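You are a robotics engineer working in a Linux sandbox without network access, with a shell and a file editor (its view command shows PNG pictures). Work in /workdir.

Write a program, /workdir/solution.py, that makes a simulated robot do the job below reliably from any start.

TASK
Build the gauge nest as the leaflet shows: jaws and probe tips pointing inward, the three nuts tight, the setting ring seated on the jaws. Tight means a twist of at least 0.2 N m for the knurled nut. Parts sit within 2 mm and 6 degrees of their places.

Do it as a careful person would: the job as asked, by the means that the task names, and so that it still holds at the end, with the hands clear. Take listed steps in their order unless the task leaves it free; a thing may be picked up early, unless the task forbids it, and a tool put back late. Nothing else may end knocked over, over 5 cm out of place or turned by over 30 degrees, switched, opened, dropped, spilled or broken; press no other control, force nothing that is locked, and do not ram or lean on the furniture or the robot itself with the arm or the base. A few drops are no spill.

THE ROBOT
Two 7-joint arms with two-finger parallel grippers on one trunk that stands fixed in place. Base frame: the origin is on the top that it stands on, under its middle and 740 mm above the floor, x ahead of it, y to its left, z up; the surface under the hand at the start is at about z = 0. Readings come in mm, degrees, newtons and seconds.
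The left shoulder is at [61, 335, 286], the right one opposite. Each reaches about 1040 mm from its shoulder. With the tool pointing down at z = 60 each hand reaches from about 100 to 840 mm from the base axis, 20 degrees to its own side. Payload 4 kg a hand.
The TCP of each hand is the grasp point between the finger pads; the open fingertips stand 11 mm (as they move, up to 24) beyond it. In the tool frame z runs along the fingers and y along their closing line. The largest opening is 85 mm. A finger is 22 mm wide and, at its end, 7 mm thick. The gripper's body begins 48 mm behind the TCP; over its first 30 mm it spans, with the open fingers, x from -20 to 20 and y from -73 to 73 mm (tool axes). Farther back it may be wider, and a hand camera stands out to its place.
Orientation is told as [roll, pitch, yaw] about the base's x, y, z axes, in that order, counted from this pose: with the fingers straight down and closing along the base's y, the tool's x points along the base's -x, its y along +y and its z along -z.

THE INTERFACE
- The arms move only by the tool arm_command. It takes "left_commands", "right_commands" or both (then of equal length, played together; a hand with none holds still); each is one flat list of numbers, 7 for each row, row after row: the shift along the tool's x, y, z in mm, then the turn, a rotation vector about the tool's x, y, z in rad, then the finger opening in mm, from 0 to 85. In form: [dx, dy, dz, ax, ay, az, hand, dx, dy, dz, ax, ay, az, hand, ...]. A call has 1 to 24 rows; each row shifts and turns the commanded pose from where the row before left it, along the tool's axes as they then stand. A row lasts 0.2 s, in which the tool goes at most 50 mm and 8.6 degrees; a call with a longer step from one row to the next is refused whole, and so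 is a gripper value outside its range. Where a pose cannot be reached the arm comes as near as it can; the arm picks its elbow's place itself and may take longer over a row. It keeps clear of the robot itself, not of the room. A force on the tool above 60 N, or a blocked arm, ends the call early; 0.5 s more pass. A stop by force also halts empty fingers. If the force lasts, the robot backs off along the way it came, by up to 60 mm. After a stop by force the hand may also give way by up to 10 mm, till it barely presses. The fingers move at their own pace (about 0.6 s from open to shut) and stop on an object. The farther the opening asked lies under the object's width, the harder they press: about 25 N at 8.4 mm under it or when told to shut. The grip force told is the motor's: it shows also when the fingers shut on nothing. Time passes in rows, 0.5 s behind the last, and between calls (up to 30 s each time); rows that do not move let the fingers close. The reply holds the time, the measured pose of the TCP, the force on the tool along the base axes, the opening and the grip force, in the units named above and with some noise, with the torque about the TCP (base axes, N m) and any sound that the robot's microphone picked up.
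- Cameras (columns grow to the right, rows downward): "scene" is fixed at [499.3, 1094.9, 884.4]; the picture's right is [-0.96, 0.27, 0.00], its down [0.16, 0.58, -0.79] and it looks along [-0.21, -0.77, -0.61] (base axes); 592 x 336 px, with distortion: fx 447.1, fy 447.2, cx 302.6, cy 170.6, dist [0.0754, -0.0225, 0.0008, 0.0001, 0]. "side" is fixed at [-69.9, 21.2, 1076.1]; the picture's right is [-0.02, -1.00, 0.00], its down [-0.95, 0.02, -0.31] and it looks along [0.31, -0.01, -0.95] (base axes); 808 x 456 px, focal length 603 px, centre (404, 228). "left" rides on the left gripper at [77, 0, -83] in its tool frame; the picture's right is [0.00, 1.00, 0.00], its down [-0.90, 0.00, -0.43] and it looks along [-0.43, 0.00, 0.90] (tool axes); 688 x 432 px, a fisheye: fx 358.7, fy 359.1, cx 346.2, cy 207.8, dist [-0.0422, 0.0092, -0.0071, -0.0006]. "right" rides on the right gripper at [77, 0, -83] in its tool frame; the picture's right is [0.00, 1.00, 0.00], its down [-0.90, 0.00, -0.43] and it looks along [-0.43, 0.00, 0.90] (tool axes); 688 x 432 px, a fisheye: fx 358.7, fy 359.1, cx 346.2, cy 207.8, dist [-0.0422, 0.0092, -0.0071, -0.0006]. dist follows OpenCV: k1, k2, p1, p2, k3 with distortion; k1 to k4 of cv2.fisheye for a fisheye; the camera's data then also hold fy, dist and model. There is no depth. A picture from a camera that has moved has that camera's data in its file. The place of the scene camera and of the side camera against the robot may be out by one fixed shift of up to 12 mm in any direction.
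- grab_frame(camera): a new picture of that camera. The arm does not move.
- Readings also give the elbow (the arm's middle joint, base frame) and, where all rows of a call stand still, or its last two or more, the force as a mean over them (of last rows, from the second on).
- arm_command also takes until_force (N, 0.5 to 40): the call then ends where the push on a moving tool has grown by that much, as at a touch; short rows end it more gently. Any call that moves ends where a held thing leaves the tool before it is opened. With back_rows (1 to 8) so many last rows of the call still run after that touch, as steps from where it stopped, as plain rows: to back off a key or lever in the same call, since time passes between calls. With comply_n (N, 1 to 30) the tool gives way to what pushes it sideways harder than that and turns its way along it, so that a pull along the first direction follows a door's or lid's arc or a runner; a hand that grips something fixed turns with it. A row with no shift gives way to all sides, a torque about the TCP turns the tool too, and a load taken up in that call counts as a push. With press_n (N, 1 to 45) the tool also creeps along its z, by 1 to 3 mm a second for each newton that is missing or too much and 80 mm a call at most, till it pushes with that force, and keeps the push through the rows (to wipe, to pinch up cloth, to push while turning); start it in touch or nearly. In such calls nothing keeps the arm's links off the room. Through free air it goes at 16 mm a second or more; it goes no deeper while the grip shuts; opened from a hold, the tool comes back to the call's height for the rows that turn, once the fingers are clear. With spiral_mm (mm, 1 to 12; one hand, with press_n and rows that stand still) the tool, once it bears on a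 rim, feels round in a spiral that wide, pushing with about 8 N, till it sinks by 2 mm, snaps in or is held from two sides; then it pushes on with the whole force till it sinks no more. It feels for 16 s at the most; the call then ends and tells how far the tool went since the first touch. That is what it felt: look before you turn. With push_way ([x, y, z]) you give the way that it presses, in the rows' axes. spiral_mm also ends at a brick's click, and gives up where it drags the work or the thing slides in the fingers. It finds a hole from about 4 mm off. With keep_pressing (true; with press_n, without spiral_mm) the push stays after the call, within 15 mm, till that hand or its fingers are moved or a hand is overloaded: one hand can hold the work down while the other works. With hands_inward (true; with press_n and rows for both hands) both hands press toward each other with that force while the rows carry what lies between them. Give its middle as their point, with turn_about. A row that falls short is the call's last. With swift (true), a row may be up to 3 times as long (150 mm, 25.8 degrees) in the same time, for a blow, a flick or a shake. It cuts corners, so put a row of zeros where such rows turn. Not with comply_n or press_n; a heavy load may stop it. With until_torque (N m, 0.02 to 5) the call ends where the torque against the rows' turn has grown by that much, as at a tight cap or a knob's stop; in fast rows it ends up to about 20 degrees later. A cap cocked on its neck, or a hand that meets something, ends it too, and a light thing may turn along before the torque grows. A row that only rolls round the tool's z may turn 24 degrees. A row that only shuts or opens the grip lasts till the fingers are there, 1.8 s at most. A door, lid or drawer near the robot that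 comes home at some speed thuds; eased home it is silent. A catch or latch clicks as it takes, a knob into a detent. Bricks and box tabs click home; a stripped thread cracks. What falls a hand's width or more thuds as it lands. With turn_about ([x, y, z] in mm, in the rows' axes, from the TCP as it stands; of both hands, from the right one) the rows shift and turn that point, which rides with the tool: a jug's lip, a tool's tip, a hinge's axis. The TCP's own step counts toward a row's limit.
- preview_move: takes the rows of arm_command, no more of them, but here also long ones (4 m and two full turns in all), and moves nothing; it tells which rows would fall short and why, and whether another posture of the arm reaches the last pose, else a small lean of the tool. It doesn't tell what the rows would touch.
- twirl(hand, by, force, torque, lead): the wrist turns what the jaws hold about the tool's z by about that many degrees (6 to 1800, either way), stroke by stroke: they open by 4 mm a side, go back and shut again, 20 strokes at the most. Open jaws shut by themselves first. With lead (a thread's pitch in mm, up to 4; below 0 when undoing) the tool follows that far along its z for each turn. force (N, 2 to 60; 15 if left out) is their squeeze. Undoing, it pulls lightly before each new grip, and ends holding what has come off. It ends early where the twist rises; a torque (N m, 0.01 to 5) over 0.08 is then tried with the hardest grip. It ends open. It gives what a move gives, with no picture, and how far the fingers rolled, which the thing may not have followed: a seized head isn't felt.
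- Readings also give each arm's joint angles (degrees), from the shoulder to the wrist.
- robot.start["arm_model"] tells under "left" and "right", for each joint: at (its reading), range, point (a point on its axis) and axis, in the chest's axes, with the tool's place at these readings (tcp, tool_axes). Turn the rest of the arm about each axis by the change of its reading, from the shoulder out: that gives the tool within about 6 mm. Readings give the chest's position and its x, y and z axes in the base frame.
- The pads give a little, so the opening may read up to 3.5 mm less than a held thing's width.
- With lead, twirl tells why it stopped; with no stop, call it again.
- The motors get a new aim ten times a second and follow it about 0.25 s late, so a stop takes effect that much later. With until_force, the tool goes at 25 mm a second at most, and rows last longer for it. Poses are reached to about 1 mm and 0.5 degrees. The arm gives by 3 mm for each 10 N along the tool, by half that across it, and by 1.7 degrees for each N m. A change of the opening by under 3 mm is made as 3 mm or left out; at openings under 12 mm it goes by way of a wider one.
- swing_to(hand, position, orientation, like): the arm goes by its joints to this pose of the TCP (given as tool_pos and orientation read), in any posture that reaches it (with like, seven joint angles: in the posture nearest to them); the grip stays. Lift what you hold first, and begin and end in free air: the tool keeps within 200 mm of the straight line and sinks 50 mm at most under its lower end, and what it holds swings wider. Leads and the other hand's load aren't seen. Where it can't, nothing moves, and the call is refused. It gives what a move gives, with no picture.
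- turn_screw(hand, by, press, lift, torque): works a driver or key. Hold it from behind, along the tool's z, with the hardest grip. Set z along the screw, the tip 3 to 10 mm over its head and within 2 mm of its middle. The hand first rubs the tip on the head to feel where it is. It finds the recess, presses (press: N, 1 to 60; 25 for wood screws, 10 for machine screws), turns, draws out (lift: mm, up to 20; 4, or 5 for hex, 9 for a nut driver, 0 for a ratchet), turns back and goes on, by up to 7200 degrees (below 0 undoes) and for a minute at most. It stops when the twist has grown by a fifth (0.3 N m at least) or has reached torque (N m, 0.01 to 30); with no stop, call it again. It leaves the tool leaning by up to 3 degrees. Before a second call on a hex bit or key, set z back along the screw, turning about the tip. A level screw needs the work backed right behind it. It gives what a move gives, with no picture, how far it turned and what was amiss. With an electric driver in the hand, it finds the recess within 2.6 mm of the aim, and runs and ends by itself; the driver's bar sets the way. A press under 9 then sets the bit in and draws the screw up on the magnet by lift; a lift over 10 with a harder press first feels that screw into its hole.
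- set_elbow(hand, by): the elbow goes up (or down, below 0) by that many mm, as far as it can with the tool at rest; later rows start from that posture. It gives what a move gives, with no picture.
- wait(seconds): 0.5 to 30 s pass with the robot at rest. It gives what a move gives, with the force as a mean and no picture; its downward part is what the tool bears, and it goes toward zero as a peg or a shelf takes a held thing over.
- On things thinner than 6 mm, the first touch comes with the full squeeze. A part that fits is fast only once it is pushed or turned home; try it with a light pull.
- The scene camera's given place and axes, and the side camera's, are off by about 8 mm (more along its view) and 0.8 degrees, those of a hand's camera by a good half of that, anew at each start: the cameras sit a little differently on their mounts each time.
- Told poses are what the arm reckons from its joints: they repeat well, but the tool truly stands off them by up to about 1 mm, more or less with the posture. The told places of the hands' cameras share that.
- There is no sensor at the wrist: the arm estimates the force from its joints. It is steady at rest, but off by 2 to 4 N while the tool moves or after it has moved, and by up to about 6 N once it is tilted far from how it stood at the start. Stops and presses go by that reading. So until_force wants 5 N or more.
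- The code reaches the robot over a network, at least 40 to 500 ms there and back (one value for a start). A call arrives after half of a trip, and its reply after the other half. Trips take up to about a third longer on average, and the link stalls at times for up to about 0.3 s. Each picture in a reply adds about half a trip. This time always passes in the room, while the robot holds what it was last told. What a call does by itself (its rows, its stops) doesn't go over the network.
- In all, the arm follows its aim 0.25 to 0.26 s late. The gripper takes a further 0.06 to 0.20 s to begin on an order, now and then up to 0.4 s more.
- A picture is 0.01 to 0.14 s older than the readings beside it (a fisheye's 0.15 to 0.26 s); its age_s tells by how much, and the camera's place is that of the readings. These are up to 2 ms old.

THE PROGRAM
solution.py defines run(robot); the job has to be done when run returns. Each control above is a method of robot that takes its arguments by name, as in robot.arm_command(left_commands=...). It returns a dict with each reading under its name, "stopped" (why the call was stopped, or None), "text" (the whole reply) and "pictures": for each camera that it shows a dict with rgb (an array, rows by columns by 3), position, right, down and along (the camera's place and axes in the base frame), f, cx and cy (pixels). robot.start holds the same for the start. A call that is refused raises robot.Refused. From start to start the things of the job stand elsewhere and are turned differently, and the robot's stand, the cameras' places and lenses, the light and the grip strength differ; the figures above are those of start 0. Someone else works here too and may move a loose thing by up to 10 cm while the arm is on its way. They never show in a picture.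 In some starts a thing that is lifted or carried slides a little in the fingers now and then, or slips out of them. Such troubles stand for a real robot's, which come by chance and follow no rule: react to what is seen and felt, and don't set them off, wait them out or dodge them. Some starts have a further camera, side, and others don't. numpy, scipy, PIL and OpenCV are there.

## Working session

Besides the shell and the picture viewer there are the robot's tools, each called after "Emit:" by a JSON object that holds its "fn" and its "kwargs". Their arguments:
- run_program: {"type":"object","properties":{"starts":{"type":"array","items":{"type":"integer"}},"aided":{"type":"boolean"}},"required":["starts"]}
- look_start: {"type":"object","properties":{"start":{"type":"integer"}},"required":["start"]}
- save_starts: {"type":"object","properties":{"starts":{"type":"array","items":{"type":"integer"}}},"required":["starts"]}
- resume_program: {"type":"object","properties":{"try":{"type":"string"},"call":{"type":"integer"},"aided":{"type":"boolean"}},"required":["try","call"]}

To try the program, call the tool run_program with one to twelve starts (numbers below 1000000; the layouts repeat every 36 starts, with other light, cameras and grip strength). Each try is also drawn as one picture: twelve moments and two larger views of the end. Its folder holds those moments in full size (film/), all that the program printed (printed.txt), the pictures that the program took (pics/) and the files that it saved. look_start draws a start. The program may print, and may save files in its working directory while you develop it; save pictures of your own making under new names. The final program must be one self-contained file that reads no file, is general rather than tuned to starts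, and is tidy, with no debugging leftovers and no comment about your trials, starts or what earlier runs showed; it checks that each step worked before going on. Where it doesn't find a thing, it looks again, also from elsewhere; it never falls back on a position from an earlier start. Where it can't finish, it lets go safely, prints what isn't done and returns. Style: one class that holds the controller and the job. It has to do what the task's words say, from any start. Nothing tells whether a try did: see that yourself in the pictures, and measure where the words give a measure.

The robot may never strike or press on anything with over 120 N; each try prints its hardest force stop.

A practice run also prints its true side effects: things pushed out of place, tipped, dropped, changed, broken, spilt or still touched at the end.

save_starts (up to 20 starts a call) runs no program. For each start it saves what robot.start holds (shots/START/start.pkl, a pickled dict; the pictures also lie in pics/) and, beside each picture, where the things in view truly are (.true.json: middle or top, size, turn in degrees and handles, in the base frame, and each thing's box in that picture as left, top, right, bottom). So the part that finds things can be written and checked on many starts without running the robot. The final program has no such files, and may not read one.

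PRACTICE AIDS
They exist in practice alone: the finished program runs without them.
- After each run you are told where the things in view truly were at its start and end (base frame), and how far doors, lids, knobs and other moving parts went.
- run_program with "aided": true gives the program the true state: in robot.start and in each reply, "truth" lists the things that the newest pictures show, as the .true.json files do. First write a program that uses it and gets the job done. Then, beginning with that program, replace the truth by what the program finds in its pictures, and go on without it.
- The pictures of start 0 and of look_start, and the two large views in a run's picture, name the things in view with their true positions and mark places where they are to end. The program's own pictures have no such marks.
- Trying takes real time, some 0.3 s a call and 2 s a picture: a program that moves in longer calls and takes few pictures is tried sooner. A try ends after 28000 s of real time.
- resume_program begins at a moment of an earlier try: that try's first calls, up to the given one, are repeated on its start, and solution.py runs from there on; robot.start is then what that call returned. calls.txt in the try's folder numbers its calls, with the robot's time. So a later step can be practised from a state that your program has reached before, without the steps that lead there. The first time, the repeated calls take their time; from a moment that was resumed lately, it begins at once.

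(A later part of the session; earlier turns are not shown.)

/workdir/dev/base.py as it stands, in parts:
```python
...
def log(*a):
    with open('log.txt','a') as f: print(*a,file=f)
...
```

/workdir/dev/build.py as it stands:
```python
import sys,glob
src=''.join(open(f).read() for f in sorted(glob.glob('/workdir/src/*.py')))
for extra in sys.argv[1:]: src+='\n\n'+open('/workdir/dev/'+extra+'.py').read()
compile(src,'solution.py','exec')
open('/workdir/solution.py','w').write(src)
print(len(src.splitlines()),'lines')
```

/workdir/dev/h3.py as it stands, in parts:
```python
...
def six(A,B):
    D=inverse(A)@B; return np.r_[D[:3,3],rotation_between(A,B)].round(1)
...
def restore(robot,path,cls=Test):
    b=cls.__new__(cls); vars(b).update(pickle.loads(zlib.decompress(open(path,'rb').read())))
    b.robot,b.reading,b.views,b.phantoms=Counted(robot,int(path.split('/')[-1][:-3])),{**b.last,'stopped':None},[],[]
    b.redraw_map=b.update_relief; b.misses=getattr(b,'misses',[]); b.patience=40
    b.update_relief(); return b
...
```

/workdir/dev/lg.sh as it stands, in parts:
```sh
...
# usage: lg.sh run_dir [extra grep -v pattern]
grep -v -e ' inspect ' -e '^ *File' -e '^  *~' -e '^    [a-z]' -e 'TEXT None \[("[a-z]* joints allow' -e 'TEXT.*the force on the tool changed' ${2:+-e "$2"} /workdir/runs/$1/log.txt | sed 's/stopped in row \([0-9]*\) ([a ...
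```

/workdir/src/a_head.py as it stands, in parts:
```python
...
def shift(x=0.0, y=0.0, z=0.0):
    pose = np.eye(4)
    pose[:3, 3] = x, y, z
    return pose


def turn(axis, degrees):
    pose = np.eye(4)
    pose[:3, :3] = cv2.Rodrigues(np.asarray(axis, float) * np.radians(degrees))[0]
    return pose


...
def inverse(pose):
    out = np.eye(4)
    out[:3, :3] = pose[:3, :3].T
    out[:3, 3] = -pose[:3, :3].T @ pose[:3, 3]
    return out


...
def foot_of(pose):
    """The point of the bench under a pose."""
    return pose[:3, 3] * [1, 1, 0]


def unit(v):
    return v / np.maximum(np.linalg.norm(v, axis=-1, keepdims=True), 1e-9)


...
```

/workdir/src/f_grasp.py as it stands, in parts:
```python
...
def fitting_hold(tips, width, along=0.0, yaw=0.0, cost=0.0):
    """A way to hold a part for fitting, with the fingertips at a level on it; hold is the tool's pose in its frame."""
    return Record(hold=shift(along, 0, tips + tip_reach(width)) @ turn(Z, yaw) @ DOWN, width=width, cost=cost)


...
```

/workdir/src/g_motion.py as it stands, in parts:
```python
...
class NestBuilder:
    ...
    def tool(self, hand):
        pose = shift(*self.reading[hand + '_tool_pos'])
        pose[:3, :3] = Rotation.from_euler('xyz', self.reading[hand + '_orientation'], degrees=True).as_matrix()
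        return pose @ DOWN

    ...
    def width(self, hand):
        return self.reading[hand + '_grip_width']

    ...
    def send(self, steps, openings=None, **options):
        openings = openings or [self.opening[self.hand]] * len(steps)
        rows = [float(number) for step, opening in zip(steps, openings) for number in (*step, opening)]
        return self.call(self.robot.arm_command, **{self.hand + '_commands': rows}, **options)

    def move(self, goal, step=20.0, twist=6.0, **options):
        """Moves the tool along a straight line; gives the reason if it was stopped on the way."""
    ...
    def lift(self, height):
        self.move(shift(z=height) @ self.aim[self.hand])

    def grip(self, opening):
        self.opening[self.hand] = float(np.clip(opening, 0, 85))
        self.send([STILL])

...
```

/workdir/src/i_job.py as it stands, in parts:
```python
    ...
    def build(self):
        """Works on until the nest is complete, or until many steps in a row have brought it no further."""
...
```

```bash
cd /workdir; for s in 78 79 80 81 82 83 84 85 86 87; do echo "== $s"; grep -h "SETBACK\|DRAG" runs/032_start$s/log.txt | cut -c1-110; grep -h " nip " runs/032_start$s/log.txt | sed 's/  */ /g' | cut -c1-130; done
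```

```text
== 78
[617 1292s] SETBACK a probe is no longer where it was seen
[226 532s] nip True 24.5 4 [ 3 23 26 20 17 10 14 6 5 22] [22 22 2 13]
[363 822s] nip True 24.6 4 [ 1 14 26 24 13 9 6 1 5 10] [ 9 6 16 13]
[504 1125s] nip True 24.6 4 [ 9 12 30 23 21 11 15 9 6 16] [12 15 18 16]
== 79
[80 242s] SETBACK a jaw has slid too far in the fingers
[127 333s] SETBACK a jaw slipped out of the fingers
[164 435s] SETBACK a jaw slipped out of the fingers
[828 1790s] SETBACK a cradle is no longer where it was seen
[924 2005s] SETBACK a probe is no longer where it was seen
[947 2061s] SETBACK no way to grasp a probe
[951 2067s] SETBACK a probe is no longer where it was seen
[332 834s] nip True 24.3 4 [20 20 13 11 11 21 24 20 13 10] [ 7 27 8 22]
[470 1151s] nip True 24.3 4 [15 14 6 1 -1 1 22 28 28 12] [28 6 0 17]
[726 1631s] nip False 24.6 10 [14 5 3 8 21 23 15 15 10 6] [17 12 7 9 22 4 13 13 12 13]
[798 1733s] nip True 24.6 4 [18 16 9 5 4 25 30 23 19 20] [17 16 13 22]
== 80
[233 447s] SETBACK a nut is no longer where it was seen
[537 1069s] SETBACK the fingers did not get down around a cradle
[561 1099s] SETBACK a cradle is no longer where it was seen
[659 1269s] SETBACK no way to grasp a probe
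[682 1306s] SETBACK a ring is no longer where it was seen
[226 440s] nip True 32.5 4 [21 14 9 7 13 28 27 24 21 16] [24 14 13 21]
[376 730s] nip True 32.5 4 [18 12 10 10 22 32 31 22 23 16] [20 15 21 21]
[525 1044s] nip True 32.5 4 [23 13 11 11 6 27 26 28 13 11] [14 17 18 18]
== 81
[226 469s] nip True 40.5 4 [23 35 25 24 13 16 21 27 42 38] [30 17 25 34]
[366 746s] nip True 40.6 4 [21 13 15 31 45 47 25 25 19 13] [30 24 27 21]
[504 1022s] nip True 40.6 4 [23 19 27 10 25 43 35 32 19 14] [29 20 22 27]
== 82
[47 130s] SETBACK the fingers did not get down around a jaw
[83 230s] SETBACK a jaw is no longer where it was seen
[667 1470s] SETBACK a probe has left its seat
[235 572s] nip True 29.3 4 [23 28 28 24 16 16 4 13 24 28] [19 20 22 21]
[372 873s] nip True 29.5 4 [29 29 21 18 16 21 24 31 24 22] [24 24 23 23]
[510 1175s] nip True 29.5 4 [26 23 21 9 20 22 15 28 30 23] [21 28 20 18]
== 83
[224 432s] nip True 36.4 4 [16 10 26 35 37 31 28 21 9 7] [25 21 17 25]
[363 702s] nip True 36.4 4 [30 21 23 21 26 40 41 39 29 29] [35 22 30 32]
[514 992s] nip True 36.5 4 [19 12 13 19 32 33 27 21 12 9] [19 18 18 24]
== 84
[27 70s] SETBACK the fingers did not close on a jaw
[51 119s] SETBACK a jaw is no longer where it was seen
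[273 581s] SETBACK a nut slipped out of the fingers
[687 1410s] SETBACK a cradle slipped out of the fingers
[731 1490s] SETBACK a probe slipped out of the fingers
[819 1669s] SETBACK a ring slipped out of the fingers
[257 552s] nip True 33.4 5 [14 8 10 22 21 22 17 16 5 7] [13 14 8 8 28]
[451 948s] nip True 33.5 5 [ 4 4 3 2 20 28 15 17 10 4] [ 4 10 17 7 16]
[637 1333s] nip True 33.5 5 [17 9 4 -4 -2 9 22 22 17 10] [ 4 13 7 18 10]
== 85
[235 533s] nip True 41.4 4 [14 10 2 17 29 36 18 19 10 12] [18 18 17 12]
[372 841s] nip True 41.5 4 [22 21 32 48 37 20 16 6 -3 17] [26 27 19 12]
[523 1187s] nip True 41.5 4 [11 19 35 27 34 11 16 15 10 25] [18 22 24 18]
== 86
[212 479s] nip True 43.5 4 [24 37 36 18 27 10 13 16 34 39] [26 26 24 26]
[350 798s] nip True 43.5 4 [23 20 24 21 40 38 33 33 11 16] [24 30 17 32]
[502 1141s] nip True 43.5 4 [48 23 23 23 21 16 33 46 38 34] [32 26 29 36]
== 87
[307 553s] SETBACK the fingers did not close on a nut
[313 560s] SETBACK a nut is no longer where it was seen
[556 928s] SETBACK no way to grasp a nut
[907 1434s] SETBACK no way to grasp a cradle
[296 539s] nip True 23.7 8 [12 16 9 1 3 5 21 19 19 17] [-1 12 16 11 6 20 12 23]
[549 917s] nip True 23.8 10 [ 4 19 17 19 14 9 7 9 13 25] [14 17 13 11 13 8 10 16 13 20]
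[792 1289s] nip False 23.8 10 [10 19 20 16 13 11 5 -1 7 18] [12 19 15 10 4 13 6 14 12 12]
[864 1369s] nip True 23.8 4 [ 0 3 15 20 22 24 14 12 6 7] [ 9 13 16 11]
```

```bash
cd /workdir; ls dev; grep -ln "twirl" dev/*.py runs/*/solution.py 2>/dev/null | head; ls runs | awk -F_ '{print $1}' | uniq -c | tr '\n' ' '; grep -l twirl runs/*/calls.txt | head
```

```text
all.py
all.sh
base.py
build.py
cam.py
check.py
crop.py
ed.py
env.py
ev.sh
evalp.py
h1.py
h2.py
h3.py
h4.py
layouts.json
lg.sh
lib0.py
mfit.py
mode.txt
mont.py
pairs.py
plan.py
q.py
resume.txt
shapes_p.py
showp.py
summ.py
t1.py
t2.py
t3.py
t4.py
t5.py
t6.py
t7.py
t8.py
t9.py
turn.py
turn.sh
why.py
x1.pkl
x_cam.pkl
x_tool.pkl
dev/h1.py
dev/h4.py
runs/006_start0/solution.py
runs/007_start0/solution.py
runs/008_start0/solution.py
runs/009_start0/solution.py
runs/016_start0/solution.py
runs/019_start0/solution.py
runs/020_start0/solution.py
      1 003       1 004       1 005       1 006       1 007       1 008       1 009       2 010       6 011       1 012       1 013       3 014       3 015       1 016       1 017       1 018       1 019       1 020       9 021      10 022       8 023       1 024       1 025       1 026       1 027       2 028       8 029       8 030       8 031      10 032 runs/007_start0/calls.txt
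runs/008_start0/calls.txt
runs/009_start0/calls.txt
runs/016_start0/calls.txt
runs/019_start0/calls.txt
runs/020_start0/calls.txt
```

```bash
cd /workdir; cat dev/h4.py | cut -c1-220; for r in 016 019 020; do echo == $r; grep -v "inspect\|refine" runs/${r}_start0/log.txt | tail -25 | cut -c1-260; done
```

```text
def run(robot):
    s=restore(robot,'/workdir/runs/015_start0/st/111.pz'); nut=[p for p in s.parts if p.kind=='nut' and p.seat is not None][0]
    hold=fitting_hold('nut'); plan=s.seat_plan('right','nut',hold,[nut.seat])
    s.reading={**s.reading,**robot.start}; s.opening['right']=34; s.aim['right']=s.tool('right')
    hold=shift(*plan.place[:3,:3].T@unit(plan.place[:3,3]*[1,1,0])*6-1.5*Z)@hold
    seat=s.plate@plan.place
    log('off',six(seat@turn(Z,STROKE/2)@hold,s.tool('right')))
    def yaw():
        r=robot.grab_frame(camera='right'); T=r['truth']; T=T['things'] if isinstance(T,dict) else T
        t=min((t for t in T if t['name']=='knurled nut'),key=lambda t:np.linalg.norm(np.array(t['centre'][:2])-seat[:2,3])); return t['yaw'],t['foot_top_z']
    M=lambda:round(100*s.reading['right_wrist_torque'][2])
    log('start',yaw())
    def stroke(w,way,n=10,deg=58,hold=hold):
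        fw=[np.radians([0,0,0,0,0,way*deg/n])]*n
        s.move(seat@turn(Z,way*deg/2)@hold); s.grip(w); s.send(fw,turn_about=inverse(hold)[:3,3].tolist()); f=s.reading['right_gripper_force']; s.aim['right']=seat@turn(Z,-way*deg/2)@hold; s.grip(34); return int(yaw()[0]
    def undo():
        o=[]
        while len(o)<14 and (not o or o[-1]<-36): o.append(stroke(12,-1,24))
        log(' undo',o)
    def tw(force,hold,by=36):
        s.move(seat@turn(Z,by/2)@hold); t=s.reading['time']; r=robot.twirl(hand='right',by=by,force=force,torque=1); s.reading=r; s.aim['right']=s.tool('right'); o=six(seat@hold,s.tool('right'))[[0,1,2,5]]; w=s.width('ri
        return f"{yaw()[0]} {r['time']-t:.1f}s {r['stopped']} {o} w{w}"
    mid=fitting_hold('nut')
    log('centre 4',[stroke(12,1,15,36,shift(z=-1.5)@mid) for _ in range(4)])
    log('centre 6',[stroke(12,1,15,36,shift(z=.5)@mid) for _ in range(3)])
    log('centre 8',[stroke(12,1,15,36,shift(z=2.5)@mid) for _ in range(3)])
    undo()
    for f,z in ((25,-1.5),(25,-1.5),(60,-1.5),(60,-1.5),(60,.5),(60,.5),(60,2.5)): log('twirl',f,z,tw(f,shift(z=z)@mid))
    s.lift(70)
== 016
off [ 0.1  0.4  0.3 -0.2  0.1 -0.1]
start (-33.0, [26.0, 40.0])
light (-33.0, [26.0, 40.0])
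light (-33.0, [26.0, 40.0])
slow 19 14.9 [-7, -3, 3, -11, -5] [4, 19, 9, 2, 18, 17, 9, 13, -1, 4] (-34.0, [26.0, 40.0])
slow 18 15.6 [-2, 11, 17, 14, 7] [27, 37, 38, 25, 34, 12, 14, 14, 26, 18] (-35.0, [26.0, 40.0])
slow 17 22.6 [13, -2, 15, -4, 18] [26, 40, 29, 21, 28, 21, 27, 5, 1, 8] (-37.0, [26.0, 40.0])
slow 16 25.1 [1, 3, 27, 25, 16] [5, 17, 26, 38, 22, 25, 30, 27, 18, 20] (-39.0, [26.0, 40.0])
slow 15 22.6 [24, 2, 2, 2, 5] [15, 17, 21, 27, 25, 28, 19, 14, 17, 20] (-40.0, [26.0, 40.0])
slow 12 24.5 [11, 3, 9, 19, 4] [17, 8, 17, 23, 32, 24, 17, 8, 23, 12] (-41.0, [26.0, 40.0])
slow 12 24.8 [8, 10, 0, 1, -7] [16, 3, 3, 24, 21, 16, 6, 20, 37, 40] (-42.0, [26.0, 40.0])
slow 12 24.9 [21, 12, 17, 12, 18] [27, 5, 2, 29, 39, 18, 27, 13, 15, 22] (-43.0, [26.0, 40.0])
fast 7 29 (-43.0, [26.0, 40.0])
fast 7 40 (-43.0, [26.0, 40.0])
fast 7 20 (-43.0, [26.0, 40.0])
fast 20 58 (-44.0, [26.0, 40.0])
fast 20 17 (-45.0, [26.0, 40.0])
twirl 0.2 the twist at the wrist rose to the torque asked for ['fingers rolled: 29.0', 'strokes: 2', 'stopped: the twist at the wrist rose to the torque asked for'] (-47.0, [26.0, 40.0])
twirl 0.25 the twist at the wrist rose to the torque asked for ['fingers rolled: 2.0', 'strokes: 2', 'stopped: the twist at the wrist rose to the torque asked for'] (-47.0, [26.0, 40.0])
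twirl 0.3 the twist at the wrist rose to the torque asked for ['fingers rolled: 1.0', 'strokes: 2', 'stopped: the twist at the wrist rose to the torque asked for'] (-47.0, [26.0, 40.0])
twirl 0.4 None ['fingers rolled: 60.0', 'strokes: 1'] (-49.0, [26.0, 40.0])
== 019
off [ 0.1  0.4  0.3 -0.2  0.1 -0.1]
start (-33.0, [26.0, 40.0])
shut [(-39, 24.3), (-40, 24.8), (-41, 24.4), (-42, 24.8)]
 undo [-40, 10]
w12 [(-38, 24.9), (-40, 25.3), (-41, 24.9), (-41, 24.9), (-42, 24.8)]
 undo [-41, 10]
w12 fast [(-39, 24.6), (-39, 24.8), (-40, 24.6), (-40, 24.9), (-41, 24.7)]
twirl None 7.0 (-46.0, [26.0, 40.0])
twirl None 6.5 (-48.0, [26.0, 40.0])
twirl None 6.9 (-49.0, [26.0, 40.0])
twirl None 7.0 (-51.0, [26.0, 40.0])
twirl None 6.7 (-52.0, [26.0, 40.0])
== 020
off [ 0.1  0.4  0.3 -0.2  0.1 -0.1]
start (-33.0, [26.0, 40.0])
centre 4 [-39, -39, -39, -40]
centre 6 [-40, -41, -41]
centre 8 [-41, -42, -42]
 undo [-41, 11]
twirl 25 -1.5 -24.0 6.1s None [ 0.  -0.3  0.2 18.3] w38.4
twirl 25 -1.5 -39.0 6.1s None [ 0.1  0.2  0.1 18.1] w38.4
twirl 60 -1.5 -39.0 5.5s None [-0.2  0.2  0.  18.3] w38.4
twirl 60 -1.5 -39.0 5.7s None [ 0.2  0.3  0.2 17.8] w38.4
twirl 60 0.5 -39.0 5.8s None [-0.2  0.2 -0.5 18.1] w38.4
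twirl 60 0.5 -39.0 5.8s None [-0.5  0.   0.1 18.2] w38.4
twirl 60 2.5 -41.0 5.8s None [ 0.8 -0.1 -0.7 18.1] w38.4
```

```bash
cd /workdir; for s in 86 78 87; do grep -n "release\|  run \| nip " runs/032_start$s/log.txt | sed -n 3,6p | cut -c1-120; ls runs/032_start$s/st | sort -n | head -12 | tr '\n' ' '; echo; done
cat > dev/h5.py <<'E'
class Exp(Test):
    def yaw(s):
        T=s.robot.grab_frame(camera=s.hand)['truth']; T=T['things'] if isinstance(T,dict) else T
        t=min((t for t in T if t['name']=='knurled nut'),key=lambda t:np.linalg.norm(np.array(t['centre'][:2])-s.seat[:2,3]))
        return round((t['yaw']-getattr(s,'y0',0)+180)%360-180)
    def M(s): return round(100*s.reading[s.hand+'_wrist_torque'][2])
    def go(s,a,off=(0,0,0),twist=6.0):
        return s.move(s.seat@turn(Z,a)@s.hold@shift(*off),twist=twist)
    def stroke(s,w,a=16,b=-20,off=(0,0,0),twist=4.0):
        s.go(a); s.grip(w)
        if any(off): s.go(a,off)
        s.go(b,off,twist); s.F=s.reading[s.hand+'_gripper_force']; s.C=np.round(s.reading[s.hand+'_contact_force']); m=s.M()
        if any(off): s.go(b)
        s.grip(34); return s.yaw()
    def undo(s):
        for _ in range(6):
            if s.stroke(12,-20,16)>22: break
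        return [s.stroke(21,25,-25) for _ in range(2)]
    def nip_up(s,seat,hold):
        s.seat,s.hold=seat,hold; s.y0=s.yaw(); log('EXP y0',s.y0)
        exec(open('/workdir/dev/exp.txt').read(),globals(),{'s':s})
        raise KeyError('end')
def run(robot):
    b=restore(robot,'/workdir/runs/'+open('/workdir/dev/resume.txt').read().strip()+'.pz',Exp)
    try: b.build()
    except Exception: log(traceback.format_exc()[-300:])
    b.lift(70)
E
cat > dev/exp.txt <<'E'
log('firm',[s.stroke(12) for _ in range(4)],s.F)
for rep in range(6):
    s.go(-25); s.grip(12); s.go(25); R=[]
    for a in range(23,-27,-2):
        s.go(a); m=s.M(); R.append((s.yaw(),m))
    s.grip(34); log('curve',R)
    s.stroke(12); s.stroke(12)
for w in (22,21,20,19,18,17,16):
    u=s.undo() if w==22 else None
    log('w',w,u,[s.stroke(w) for _ in range(4)],s.F)
E
```

```text
36:[74 164s]  release [312.  17.  12.] 2
45:[93 195s]  release [306.   7.  32.] 2
48:[112 247s]   run F [-0.  1.  2.] Mz 0.04 w 33.9 err [-0.1  0.3  0.2]  [ 46.  36. -10. 112.  10.  33.  26.]
49:[120 284s]   run F [-1.  1.  1.] Mz -0.03 w 33.9 err [ 0.2 -0.2 -0.3]  [ 46.  36. -10. 112.  11.  33.  26.]
0.pz 23.pz 42.pz 60.pz 78.pz 97.pz 215.pz 235.pz 353.pz 367.pz 387.pz 505.pz 
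40:[88 245s]  release [313. 117.  12.] 2
49:[107 270s]  release [307. 107.  32.] 2
52:[120 292s]   run F [ 1. -0. -0.] Mz -0.05 w 34.1 err [ 0.5  0.2 -0. ]  [  50.   30.    9.  126.  -11.   24. -120.]
53:[128 328s]   run F [ 0. -1. -0.] Mz -0.08 w 34.5 err [ 0.7 -0.4  0.1]  [  49.   30.    9.  127.  -11.   24. -120.]
0.pz 26.pz 44.pz 74.pz 92.pz 111.pz 229.pz 248.pz 366.pz 389.pz 507.pz 526.pz 
41:[87 195s]  release [ 311. -334.   12.] 2
51:[109 228s]  release [ 306. -233.   33.] 1
54:[128 275s]   run F [ 1. -1.  0.] Mz -0.09 w 34.3 err [ 0.1 -0.2 -0.2]  [ 16.  25.  -8. 140.  14.  15. 112.]
55:[136 311s]   run F [-0.  0. -1.] Mz -0.19 w 34.3 err [-0.3 -0.5 -0. ]  [ 16.  25.  -8. 140.  13.  15. 113.]
0.pz 24.pz 43.pz 61.pz 91.pz 113.pz 299.pz 307.pz 313.pz 332.pz 552.pz 556.pz 
```

```bash
cd /workdir; echo "032_start86/st/97" > dev/resume.txt; python3 dev/build.py base h3 h5
```

```text
2254 lines
```

Emit:
{"fn": "resume_program", "kwargs": {"try": "032_start86", "call": 97, "aided": true}}

```text
start 86: the program ran to its end; ended at 1128 s after 613 calls; force stops 0; side effects: none; picture: runs/033_start86/film.png
truly, at the start (base frame, mm): stepped jaw middle [81.0, 86.0, 12.0], turned -105.0 degrees; probe cradle middle [413.0, -244.0, 18.0], turned 177.0 degrees; gauge probe middle [177.0, -48.0, 7.0], turned 93.0 degrees; stepped jaw middle [216.0, 182.0, 12.0], turned 81.0 degrees; probe cradle middle [512.0, -485.0, 18.0], turned -60.0 degrees; gauge probe middle [170.0, -123.0, 7.0], turned 33.0 degrees; stepped jaw middle [461.0, 232.0, 12.0], turned 112.0 degrees; probe cradle middle [329.0, -154.0, 18.0], turned 155.0 degrees; gauge probe middle [467.0, -186.0, 7.0], turned -143.0 degrees; setting ring middle [266.0, -422.0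, 13.0], turned -102.0 degrees; knurled nut middle [421.0, -337.0, 7.0], turned -119.0 degrees; knurled nut middle [181.0, -331.0, 7.0], turned -8.0 degrees; knurled nut middle [409.0, -478.0, 7.0], turned -72.0 degrees; leaflet middle [619.0, -77.0, 133.0], turned -91.0 degrees; rubber boot middle [393.0, 378.0, 35.0], turned 180.0 degrees; probe rest middle [293.0, -332.0, 11.0], turned -90.0 degrees
truly, at the end (base frame, mm): stepped jaw middle [312.0, 16.0, 24.0], turned -120.0 degrees; probe cradle middle [413.0, -244.0, 18.0], turned 177.0 degrees; gauge probe middle [177.0, -48.0, 7.0], turned 93.0 degrees; stepped jaw middle [391.0, 62.0, 24.0], turned 0.0 degrees; probe cradle middle [512.0, -485.0, 18.0], turned -60.0 degrees; gauge probe middle [170.0, -123.0, 7.0], turned 33.0 degrees; stepped jaw middle [312.0, 108.0, 24.0], turned 120.0 degrees; probe cradle middle [329.0, -154.0, 18.0], turned 155.0 degrees; gauge probe middle [467.0, -186.0, 7.0], turned -143.0 degrees; setting ring middle [266.0, -422.0, 13.0], turned -102.0 degrees; knurled nut middle [306.0, 6.0, 33.0], turned -89.0 degrees; knurled nut middle [181.0, -331.0, 7.0], turned -8.0 degrees; knurled nut middle [409.0, -478.0, 7.0], turned -72.0 degrees; leaflet middle [619.0, -77.0, 133.0], turned -91.0 degrees; probe rest middle [293.0, -332.0, 11.0], turned -90.0 degrees; outer race middle [263.0, 760.0, 13.0], turned -78.0 degrees
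```

```bash
cd /workdir; sed -n '/EXP/,$p' runs/033_start86/log.txt | sed 's/), (/ /g; s/, /:/g' | cut -c1-260
```

```text
EXP y0 -75
firm [-12:-13:-14:-14] 42.9
curve [(20:12 18:10 16:18 15:28 13:19 11:15 9:20 7:36 6:42 4:39 3:23 1:22 0:21 -2:44 -3:47 -5:59 -6:32 -8:40 -9:55 -10:51 -12:71 -12:47 -12:35 -13:51 -13:40)]
curve [(20:40 19:24 17:19 15:13 14:13 12:28 10:32 8:45 7:30 5:18 3:8 2:34 0:52 -2:34 -3:46 -5:46 -6:41 -8:33 -9:60 -10:66 -11:53 -12:43 -12:33 -13:57 -13:28)]
curve [(20:13 19:13 17:24 15:15 14:13 12:22 10:18 8:26 7:33 5:28 3:30 2:26 0:35 -1:52 -3:36 -4:31 -6:30 -7:36 -8:28 -10:58 -11:58 -11:39 -12:57 -12:21 -12:44)]
curve [(21:19 19:24 17:18 15:17 14:9 12:17 10:19 9:33 7:28 5:22 4:20 2:38 0:25 -1:23 -3:17 -4:35 -6:35 -7:52 -8:48 -9:49 -11:33 -11:39 -11:35 -12:59 -12:53)]
curve [(20:14 19:28 17:23 16:9 14:37 12:4 11:20 9:27 7:19 5:20 4:28 2:31 0:34 -1:19 -3:42 -4:34 -6:47 -7:35 -8:66 -10:65 -11:35 -11:48 -12:57 -12:30 -12:34)]
curve [(23:15 21:6 20:19 19:18 17:18 15:2 13:21 11:36 9:28 8:15 6:16 5:13 3:16 1:32 -1:41 -2:40 -4:32 -6:31 -6:34 -7:36 -8:30 -8:24 -8:10 -8:48 -8:34)]
w 22 [13:6] [6:6:6:5] 12.6
w 21 None [3:3:2:2] 16.9
w 20 None [1:0:0:-1] 21.1
w 19 None [-2:-3:-3:-3] 25.8
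w 18 None [-4:-4:-4:-5] 26.5
w 17 None [-7:-7:-8:-8] 34.8
w 16 None [-12:-13:-13:-14] 42.8
~~~~~^^
  File "solution.py":line 2023:in next_step
    self.tighten(slack[0])
    ~~~~~~~~~~~~^^^^^^^^^^
  File "solution.py":line 1962:in tighten
    if self.nip_up(seat:hold):
       ~~~~~~~~~~~^^^^^^^^^^^^
  File "solution.py":line 2249:in nip_up
    raise KeyError('end')
KeyError: 'end'
```

```bash
cd /workdir; cat > dev/exp.txt <<'E'
log('firm',[s.stroke(12) for _ in range(2)],s.F)
A,B=[],[]
for rep in range(5):
    for a in range(-25,26,4): s.go(a); A.append(s.M())
    for a in range(21,-26,-4): s.go(a); B.append(s.M())
log('idle back',np.mean(A).round(1),np.std(A).round(1),'fwd',np.mean(B).round(1),np.std(B).round(1))
C=[]
for rep in range(4):
    while s.stroke(12,-25,25)<50: pass
    for k in range(2):
        s.go(25); s.grip(12)
        for a in range(22,-27,-3):
            s.go(a); m=s.M(); C.append((s.yaw(),m))
        s.grip(34)
    s.stroke(12)
C=np.array(C); log('curve',[(a,len(C[(C[:,0]>=a)&(C[:,0]<a+8)]),int(C[(C[:,0]>=a)&(C[:,0]<a+8),1].mean())) for a in range(-16,100,8) if ((C[:,0]>=a)&(C[:,0]<a+8)).any()])
for off in ((0,0,0),(0,2,0),(0,-2,0),(0,4,0),(0,-4,0),(3,0,0),(-3,0,0)):
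    u=s.undo()
    log('off',off,u,[s.stroke(19) for _ in range(2)],[s.stroke(19,off=off) for _ in range(3)],s.F,s.C)
E
python3 dev/build.py base h3 h5
```

```text
2254 lines
```

Emit:
{"fn": "resume_program", "kwargs": {"try": "032_start86", "call": 97, "aided": true}}

```text
start 86: the program ran to its end; ended at 1492 s after 876 calls; force stops 0; side effects: none; picture: runs/034_start86/film.png
truly, at the start (base frame, mm): stepped jaw middle [81.0, 86.0, 12.0], turned -105.0 degrees; probe cradle middle [413.0, -244.0, 18.0], turned 177.0 degrees; gauge probe middle [177.0, -48.0, 7.0], turned 93.0 degrees; stepped jaw middle [216.0, 182.0, 12.0], turned 81.0 degrees; probe cradle middle [512.0, -485.0, 18.0], turned -60.0 degrees; gauge probe middle [170.0, -123.0, 7.0], turned 33.0 degrees; stepped jaw middle [461.0, 232.0, 12.0], turned 112.0 degrees; probe cradle middle [329.0, -154.0, 18.0], turned 155.0 degrees; gauge probe middle [467.0, -186.0, 7.0], turned -143.0 degrees; setting ring middle [266.0, -422.0, 13.0], turned -102.0 degrees; knurled nut middle [421.0, -337.0, 7.0], turned -119.0 degrees; knurled nut middle [181.0, -331.0, 7.0], turned -8.0 degrees; knurled nut middle [409.0, -478.0, 7.0], turned -72.0 degrees; leaflet middle [619.0, -77.0, 133.0], turned -91.0 degrees; rubber boot middle [393.0, 378.0, 35.0], turned 180.0 degrees; probe rest middle [293.0, -332.0, 11.0], turned -90.0 degrees
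truly, at the end (base frame, mm): stepped jaw middle [312.0, 17.0, 24.0], turned -120.0 degrees; probe cradle middle [413.0, -244.0, 18.0], turned 177.0 degrees; gauge probe middle [177.0, -48.0, 7.0], turned 93.0 degrees; stepped jaw middle [391.0, 62.0, 24.0], turned 0.0 degrees; probe cradle middle [512.0, -485.0, 18.0], turned -60.0 degrees; gauge probe middle [170.0, -123.0, 7.0], turned 33.0 degrees; stepped jaw middle [312.0, 108.0, 24.0], turned 120.0 degrees; probe cradle middle [329.0, -154.0, 18.0], turned 155.0 degrees; gauge probe middle [467.0, -186.0, 7.0], turned -143.0 degrees; setting ring middle [266.0, -422.0, 13.0], turned -102.0 degrees; knurled nut middle [306.0, 6.0, 33.0], turned -31.0 degrees; knurled nut middle [181.0, -331.0, 7.0], turned -8.0 degrees; knurled nut middle [409.0, -478.0, 7.0], turned -72.0 degrees; leaflet middle [619.0, -77.0, 133.0], turned -91.0 degrees; probe rest middle [293.0, -332.0, 11.0], turned -90.0 degrees; outer race middle [263.0, 760.0, 13.0], turned -78.0 degrees
```

```bash
cd /workdir; sed -n '/EXP/,$p' runs/034_start86/log.txt | grep -v "^ \|^KeyE" | sed 's/), (/ /g; s/, /:/g' | cut -c1-260
```

```text
EXP y0 -76
firm [-11:-12] 43.1
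idle back 9.9 8.1 fwd 5.0 9.0
curve [(-16:19:49 -8:13:46 0:15:32 8:12:23 16:13:17 24:10:16 32:10:9 40:12:7 48:11:11 56:9:9 64:12:10)]
off (0:0:0) [7:4] [-1:-1] [-2:-2:-2] 25.9 [3. 0. 0.]
off (0:2:0) [7:4] [-1:-2] [-2:-2:-3] 25.7 [-2.  2.  1.]
off (0:-2:0) [7:4] [-1:-2] [-2:-2:-3] 25.9 [ 7. -3.  2.]
off (0:4:0) [8:4] [-1:-1] [-2:-2:-3] 24.1 [-14.   4.   4.]
[822 1242s]    TEXT stopped in row 10 (right hand): the held thing left the tool; the comm []
off (0:-4:0) [8:5] [-1:-1] [-2:-2:-3] 25.9 [11. -8.  1.]
off (3:0:0) [8:4] [-1:-1] [-2:-2:-2] 25.7 [ 4. -4.  3.]
off (-3:0:0) [8:5] [-1:-1] [-2:-2:45] 8.9 [-10. -16.   6.]
~~~~~^^
```

```bash
cd /workdir; cat > dev/exp.txt <<'E'
log('firm',[s.stroke(12) for _ in range(4)],s.F)
A,B=[],[]
for rep in range(6):
    for a in range(-25,26,4): s.go(a); A.append(s.M())
    for a in range(21,-26,-4): s.go(a); B.append(s.M())
log('idle back',np.mean(A).round(1),np.std(A).round(1),'fwd',np.mean(B).round(1),np.std(B).round(1))
C=[]
for rep in range(7):
    while s.stroke(12,-25,25)<40: pass
    for k in range(2):
        s.go(25); s.grip(12)
        for a in range(22,-27,-3):
            s.go(a); m=s.M(); y=s.yaw()
            if k==0 and a==22 or y<last-1: C.append((y,m))
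            last=y
        s.grip(34)
    s.stroke(12)
C=np.array(C); log('curve',[(a,len(C[(C[:,0]>=a)&(C[:,0]<a+6)]),int(C[(C[:,0]>=a)&(C[:,0]<a+6),1].mean())) for a in range(-18,100,6) if ((C[:,0]>=a)&(C[:,0]<a+6)).any()])
E
echo "032_start87/st/113" > dev/resume.txt; python3 dev/build.py base h3 h5
```

```text
2254 lines
```

Emit:
{"fn": "resume_program", "kwargs": {"try": "032_start87", "call": 113, "aided": true}}

```text
start 87: the program ran to its end; ended at 1182 s after 962 calls; force stops 0; side effects: none; picture: runs/035_start87/film.png
truly, at the start (base frame, mm): stepped jaw middle [486.0, -199.0, 12.0], turned 108.0 degrees; probe cradle middle [337.0, -418.0, 18.0], turned 154.0 degrees; gauge probe middle [268.0, -489.0, 7.0], turned 126.0 degrees; stepped jaw middle [165.0, -259.0, 12.0], turned -27.0 degrees; probe cradle middle [236.0, -831.0, 18.0], turned -27.0 degrees; gauge probe middle [451.0, -444.0, 7.0], turned -102.0 degrees; stepped jaw middle [447.0, -82.0, 12.0], turned 151.0 degrees; probe cradle middle [383.0, -550.0, 18.0], turned 66.0 degrees; gauge probe middle [87.0, -506.0, 7.0], turned -93.0 degrees; setting ring middle [384.0, -823.0, 13.0], turned -37.0 degrees; knurled nut middle [26.0, -628.0, 7.0], turned -99.0 degrees; knurled nut middle [409.0, -663.0, 7.0], turned -39.0 degrees; knurled nut middle [434.0, -574.0, 7.0], turned -74.0 degrees; leaflet middle [631.0, -372.0, 133.0], turned -91.0 degrees; rubber boot middle [393.0, 28.0, 35.0], turned 180.0 degrees; steel ball middle [297.0, 17.0, 16.0], turned 180.0 degrees
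truly, at the end (base frame, mm): stepped jaw middle [312.0, -243.0, 24.0], turned 120.0 degrees; probe cradle middle [337.0, -418.0, 18.0], turned 154.0 degrees; gauge probe middle [268.0, -489.0, 7.0], turned 126.0 degrees; stepped jaw middle [312.0, -334.0, 24.0], turned -121.0 degrees; probe cradle middle [236.0, -831.0, 18.0], turned -27.0 degrees; gauge probe middle [451.0, -444.0, 7.0], turned -102.0 degrees; stepped jaw middle [390.0, -288.0, 24.0], turned 0.0 degrees; probe cradle middle [383.0, -550.0, 18.0], turned 66.0 degrees; gauge probe middle [87.0, -506.0, 7.0], turned -93.0 degrees; setting ring middle [384.0, -823.0, 13.0], turned -37.0 degrees; knurled nut middle [26.0, -628.0, 7.0], turned -99.0 degrees; knurled nut middle [409.0, -663.0, 7.0], turned -39.0 degrees; knurled nut middle [306.0, -233.0, 33.0], turned -78.0 degrees; steel ball middle [297.0, 17.0, 16.0], turned 180.0 degrees; steel ball middle [263.0, 17.0, 16.0], turned 180.0 degrees; steel ball middle [229.0, 17.0, 16.0], turned 180.0 degrees
```

```bash
cd /workdir; sed -n '/EXP/,$p' runs/035_start87/log.txt | grep -v "^ \|^KeyE" | sed 's/), (/ /g; s/, /:/g' | cut -c1-360; grep -n "  run \| nip " runs/032_start87/log.txt | cut -c1-100 | head -30
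```

```text
EXP y0 -75
firm [-2:-3:-3:-3] 22.8
idle back -8.5 8.5 fwd -7.6 8.7
curve [(-12:3:21 -6:8:11 0:17:4 6:17:-3 12:15:-2 18:16:-4 24:15:-11 30:14:-16 36:15:-9 42:14:-8 48:14:-5 54:15:-9 60:14:-9 66:14:-5)]
~~~~~^^

54:[128 275s]   run F [ 1. -1.  0.] Mz -0.09 w 34.3 err [ 0.1 -0.2 -0.2]  [ 16.  25.  -8. 140.  14. 
55:[136 311s]   run F [-0.  0. -1.] Mz -0.19 w 34.3 err [-0.3 -0.5 -0. ]  [ 16.  25.  -8. 140.  13. 
56:[144 346s]   run F [-0. -1. -0.] Mz -0.12 w 34.3 err [-0.1  0.2  0.4]  [ 15.  26.  -9. 139.  15. 
57:[152 381s]   run F [ 0. -1. -1.] Mz -0.21 w 34.8 err [ 0.1  0.1 -0.1]  [ 16.  25.  -8. 140.  13. 
58:[160 416s]   run F [ 0. -1. -0.] Mz 0.07 w 34.1 err [-0.2  0.1 -0.7]  [ 16.  26.  -8. 140.  14.  
59:[296 539s]  nip True 23.7 8 [12 16  9  1  3  5 21 19 19 17] [-1 12 16 11  6 20 12 23]
77:[344 612s]   run F [-0. -2. -0.] Mz -0.08 w 34.1 err [-0.4  0.2  0.1]  [  2.  31.  -8. 124.   9. 
78:[352 647s]   run F [ 1. -1. -0.] Mz -0.11 w 34.1 err [-0.1 -0.3  0.1]  [  1.  31.  -8. 124.   9. 
79:[360 683s]   run F [ 1. -2. -0.] Mz -0.02 w 34.8 err [-0.4 -0.   0.3]  [  2.  31.  -7. 124.   9. 
80:[368 718s]   run F [ 0. -1. -0.] Mz -0.1 w 34.8 err [-0.4 -0.  -0.1]  [  2.  31.  -7. 124.   9.  
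81:[376 753s]   run F [ 1. -0. -1.] Mz -0.19 w 34.8 err [-0.3  0.2  0.4]  [  2.  31.  -7. 124.   9. 
82:[549 917s]  nip True 23.8 10 [ 4 19 17 19 14  9  7  9 13 25] [14 17 13 11 13  8 10 16 13 20]
97:[584 969s]   run F [-0.  0. -0.] Mz -0.15 w 34.3 err [0.3 0.1 0.2]  [-10.  25.  -7. 142.  11.  14
98:[592 1004s]   run F [ 0. -1. -0.] Mz -0.22 w 34.3 err [-0.   0.2  0.4]  [-11.  25.  -8. 142.  13.
99:[600 1040s]   run F [-1. -2.  0.] Mz -0.24 w 34.3 err [-0.6  0.2 -0.2]  [-11.  25.  -8. 142.  15.
100:[608 1076s]   run F [-1.  0.  0.] Mz -0.17 w 34.3 err [ 0.1 -0.1 -0.1]  [-11.  25.  -8. 142.  15
101:[616 1110s]   run F [-0.  1. -0.] Mz 0.01 w 34.3 err [ 0.1  0.1 -0.1]  [-11.  25.  -8. 142.  15.
102:[792 1289s]  nip False 23.8 10 [10 19 20 16 13 11  5 -1  7 18] [12 19 15 10  4 13  6 14 12 12]
103:[864 1369s]  nip True 23.8 4 [ 0  3 15 20 22 24 14 12  6  7] [ 9 13 16 11]
```

```bash
cd /workdir; cat > dev/exp.txt <<'E'
def quick(s,per,deg=58,w=12,**o):
    n=int(np.ceil(deg/per)); s.go(deg/2); s.grip(w)
    s.send([np.radians([0,0,0,0,0,deg/n])]*n,turn_about=inverse(s.hold)[:3,3].tolist(),**o); s.aim[s.hand]=s.seat@turn(Z,-deg/2)@s.hold
    e=six(s.aim[s.hand],s.tool(s.hand)); s.e=e; s.grip(34); return s.yaw()
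def reset(s):
    while s.stroke(12,-25,25)<30: pass
    return [s.stroke(20,29,-29,twist=8.3) for _ in range(4)][-1]
def trial(s,name,f,n=6):
    r=reset(s); o=[]
    try:
        for _ in range(n): o.append(f())
    except Exception as e: o.append(str(e)[:150]); s.grip(34)
    log(name,r,o,s.F,s.C,getattr(s,'e',''))
globals().update(quick=quick,reset=reset,trial=trial,s=s)
trial(s,'slow4',lambda:s.stroke(12,20,-20),8)
trial(s,'per8',lambda:quick(s,8.4),8)
trial(s,'per15',lambda:quick(s,15),8)
trial(s,'per20',lambda:quick(s,20),8)
trial(s,'swift',lambda:quick(s,20,swift=True),3)
trial(s,'swift29',lambda:quick(s,29,swift=True),6)
trial(s,'y+6',lambda:s.stroke(12,20,-20,(0,6,0)),4)
trial(s,'y-6',lambda:s.stroke(12,20,-20,(0,-6,0)),4)
trial(s,'y+9',lambda:s.stroke(12,20,-20,(0,9,0)),4)
trial(s,'y-9',lambda:s.stroke(12,20,-20,(0,-9,0)),4)
E
python3 dev/build.py base h3 h5
```

```text
2254 lines
```

Emit:
{"fn": "resume_program", "kwargs": {"try": "032_start87", "call": 113, "aided": true}}

```text
start 87: the program ran to its end; ended at 1243 s after 644 calls; force stops 2, the hardest at 77 N; side effects: none; picture: runs/036_start87/film.png
truly, at the start (base frame, mm): stepped jaw middle [486.0, -199.0, 12.0], turned 108.0 degrees; probe cradle middle [337.0, -418.0, 18.0], turned 154.0 degrees; gauge probe middle [268.0, -489.0, 7.0], turned 126.0 degrees; stepped jaw middle [165.0, -259.0, 12.0], turned -27.0 degrees; probe cradle middle [236.0, -831.0, 18.0], turned -27.0 degrees; gauge probe middle [451.0, -444.0, 7.0], turned -102.0 degrees; stepped jaw middle [447.0, -82.0, 12.0], turned 151.0 degrees; probe cradle middle [383.0, -550.0, 18.0], turned 66.0 degrees; gauge probe middle [87.0, -506.0, 7.0], turned -93.0 degrees; setting ring middle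 [384.0, -823.0, 13.0], turned -37.0 degrees; knurled nut middle [26.0, -628.0, 7.0], turned -99.0 degrees; knurled nut middle [409.0, -663.0, 7.0], turned -39.0 degrees; knurled nut middle [434.0, -574.0, 7.0], turned -74.0 degrees; leaflet middle [631.0, -372.0, 133.0], turned -91.0 degrees; rubber boot middle [393.0, 28.0, 35.0], turned 180.0 degrees; steel ball middle [297.0, 17.0, 16.0], turned 180.0 degrees
truly, at the end (base frame, mm): stepped jaw middle [312.0, -243.0, 24.0], turned 119.0 degrees; probe cradle middle [337.0, -418.0, 18.0], turned 154.0 degrees; gauge probe middle [268.0, -489.0, 7.0], turned 126.0 degrees; stepped jaw middle [312.0, -334.0, 24.0], turned -121.0 degrees; probe cradle middle [236.0, -831.0, 18.0], turned -27.0 degrees; gauge probe middle [451.0, -444.0, 7.0], turned -102.0 degrees; stepped jaw middle [390.0, -288.0, 24.0], turned 0.0 degrees; probe cradle middle [383.0, -550.0, 18.0], turned 66.0 degrees; gauge probe middle [87.0, -506.0, 7.0], turned -93.0 degrees; setting ring middle [384.0, -823.0, 13.0], turned -37.0 degrees; knurled nut middle [26.0, -628.0, 7.0], turned -99.0 degrees; knurled nut middle [409.0, -663.0, 7.0], turned -39.0 degrees; knurled nut middle [306.0, -233.0, 33.0], turned -83.0 degrees; steel ball middle [297.0, 17.0, 16.0], turned 180.0 degrees; steel ball middle [263.0, 17.0, 16.0], turned 180.0 degrees; steel ball middle [229.0, 17.0, 16.0], turned 180.0 degrees
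```

```bash
cd /workdir; sed -n '/EXP/,$p' runs/036_start87/log.txt | grep -v "^ \|^KeyE" | sed 's/), (/ /g; s/, /:/g' | cut -c1-260
```

```text
EXP y0 -75
slow4 -2 [-3:-3:-3:-4:-4:-5:-5:-5] 22.8 [ 2.  0. -1.] 
[304 618s]   run F [ 1. -1. -1.] Mz -0.15 w 25.2 err [ 5.   2.6 -0.2]  [ 26.  25.   5. 138.  -6.  17.  74.]
per8 -3 [-3:-3:-4:-4:-4:-4:-4:-5] 18.1 [-0.  0. -0.] [-0.3 -0.1  0.2  0.3 -0.4  0.2]
[344 671s]   run F [ 2.  1. -1.] Mz -0.19 w 25.2 err [ 4.9  2.6 -0.1]  [ 24.  25.   2. 139.  -3.  16.  72.]
per15 -2 [-3:-3:-3:-3:-4:-8:-8:-8] 16.7 [ 1.  1. -2.] [-0.7 -0.3 -0.1 -0.  -0.2  0.1]
per20 -2 ['row 1 steps farther than a row can; nothing moved'] 16.7 [ 2. -0. -1.] [-0.7 -0.3 -0.1 -0.  -0.2  0.1]
swift -2 [-3:-4:-4] 20.8 [ 2.  0. -0.] [-0.5 -0.4  0.2 -0.1  0.2 -0.2]
swift29 -2 ['row 1 steps farther than a row can; nothing moved'] 16.4 [ 1. -2. -1.] [-0.5 -0.4  0.2 -0.1  0.2 -0.2]
y+6 0 [-2:-3:-3:0] 23.2 [-21. -16.   4.] [-0.5 -0.4  0.2 -0.1  0.2 -0.2]
y-6 0 [-1:-7:-7:-8] 23.2 [20. 10.  1.] [-0.5 -0.4  0.2 -0.1  0.2 -0.2]
[687 1144s]    TEXT stopped in row 1 (right hand): the force on the tool passed its limit  []
[689 1148s]    TEXT stopped in row 1 (right hand): the force on the tool passed its limit  []
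y+9 -2 [-2:-3:-2:-3] 22.7 [-17. -13.   2.] [-0.5 -0.4  0.2 -0.1  0.2 -0.2]
[740 1222s]    TEXT stopped in row 1 (right hand): the arm was blocked; the commanded pose []
y-9 -2 [-2:-2:-3:-8] 22.6 [17. 20.  4.] [-0.5 -0.4  0.2 -0.1  0.2 -0.2]
~~~~~^^
```

```bash
cd /workdir; cat > dev/exp.txt <<'E'
def reset(s):
    s.go(0)
    while s.stroke(12,-25,25)<30: pass
    return [s.stroke(20,29,-29,twist=8.3) for _ in range(4)][-1]
def thumb(s,depth,n=3,xo=6,z=4,steps=14,per=4):
    seat=s.seat; out=seat[:3,:3].T@unit(foot_of(seat)-foot_of(s.plate)); way=np.cross(out,Z)
    H=shift(*xo*out+26.5*way)@fitting_hold(z,85).hold
    s.go(0); s.grip(85); s.move(shift(z=14)@seat@H); s.move(seat@H)
    for k in range(n):
        s.move(seat@turn(Z,steps*per/2)@H)
        push=H[:3,:3].T@way*(3+depth); piv=(inverse(H)[:3,3]-push).tolist(); R=[]
        def rd():
            T=s.tool(s.hand); F=np.array(s.reading[s.hand+'_contact_force']); M=s.reading[s.hand+'_wrist_torque'][2]+np.cross(T[:3,3]-seat[:3,3],F)[2]/1000
            f=T[:3,:3].T@F; R.append((f[0],f[1],f[2],100*M,s.width(s.hand)))
        rd(); st=s.send([[*push/2,0,0,0]]*2); rd()
        for j in range(steps):
            st=st or s.send([np.radians([0,0,0,0,0,per])],turn_about=piv); rd()
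        if not st: s.send([[*-push/2,0,0,0]]*2); s.aim[s.hand]=seat@turn(Z,-steps*per/2)@H
        R=np.array(R); log('thumb',depth,xo,z,'yaw',s.yaw(),st,six(s.aim[s.hand],s.tool(s.hand)),'w',R[:,4].max())
        if k in(0,n-1): log('   Fx',R[:,0].round().astype(int),'Fy',R[::3,1].round().astype(int),'M',R[:,3].round().astype(int))
    s.move(seat@H); s.move(shift(z=14)@seat@H); s.go(0); s.grip(34)
globals().update(thumb=thumb,reset=reset,s=s)
thumb(s,4,2); thumb(s,6,2); thumb(s,8,3)
log('reset',reset(s)); thumb(s,8,3)
E
python3 dev/build.py base h3 h5
```

```text
2254 lines
```

Emit:
{"fn": "resume_program", "kwargs": {"try": "032_start87", "call": 113, "aided": true}}

```text
start 87: the program ran to its end; ended at 642 s after 287 calls; force stops 0; side effects: none; picture: runs/037_start87/film.png
truly, at the start (base frame, mm): stepped jaw middle [486.0, -199.0, 12.0], turned 108.0 degrees; probe cradle middle [337.0, -418.0, 18.0], turned 154.0 degrees; gauge probe middle [268.0, -489.0, 7.0], turned 126.0 degrees; stepped jaw middle [165.0, -259.0, 12.0], turned -27.0 degrees; probe cradle middle [236.0, -831.0, 18.0], turned -27.0 degrees; gauge probe middle [451.0, -444.0, 7.0], turned -102.0 degrees; stepped jaw middle [447.0, -82.0, 12.0], turned 151.0 degrees; probe cradle middle [383.0, -550.0, 18.0], turned 66.0 degrees; gauge probe middle [87.0, -506.0, 7.0], turned -93.0 degrees; setting ring middle [384.0, -823.0, 13.0], turned -37.0 degrees; knurled nut middle [26.0, -628.0, 7.0], turned -99.0 degrees; knurled nut middle [409.0, -663.0, 7.0], turned -39.0 degrees; knurled nut middle [434.0, -574.0, 7.0], turned -74.0 degrees; leaflet middle [631.0, -372.0, 133.0], turned -91.0 degrees; rubber boot middle [393.0, 28.0, 35.0], turned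 180.0 degrees; steel ball middle [297.0, 17.0, 16.0], turned 180.0 degrees
truly, at the end (base frame, mm): stepped jaw middle [312.0, -243.0, 24.0], turned 120.0 degrees; probe cradle middle [337.0, -418.0, 18.0], turned 154.0 degrees; gauge probe middle [268.0, -489.0, 7.0], turned 126.0 degrees; stepped jaw middle [312.0, -334.0, 24.0], turned -121.0 degrees; probe cradle middle [236.0, -831.0, 18.0], turned -27.0 degrees; gauge probe middle [451.0, -444.0, 7.0], turned -102.0 degrees; stepped jaw middle [390.0, -288.0, 24.0], turned 0.0 degrees; probe cradle middle [383.0, -550.0, 18.0], turned 66.0 degrees; gauge probe middle [87.0, -506.0, 7.0], turned -93.0 degrees; setting ring middle [384.0, -823.0, 13.0], turned -37.0 degrees; knurled nut middle [26.0, -628.0, 7.0], turned -99.0 degrees; knurled nut middle [409.0, -663.0, 7.0], turned -39.0 degrees; knurled nut middle [306.0, -233.0, 33.0], turned -77.0 degrees; steel ball middle [297.0, 17.0, 16.0], turned 180.0 degrees; steel ball middle [263.0, 17.0, 16.0], turned 180.0 degrees; steel ball middle [229.0, 17.0, 16.0], turned 180.0 degrees
```

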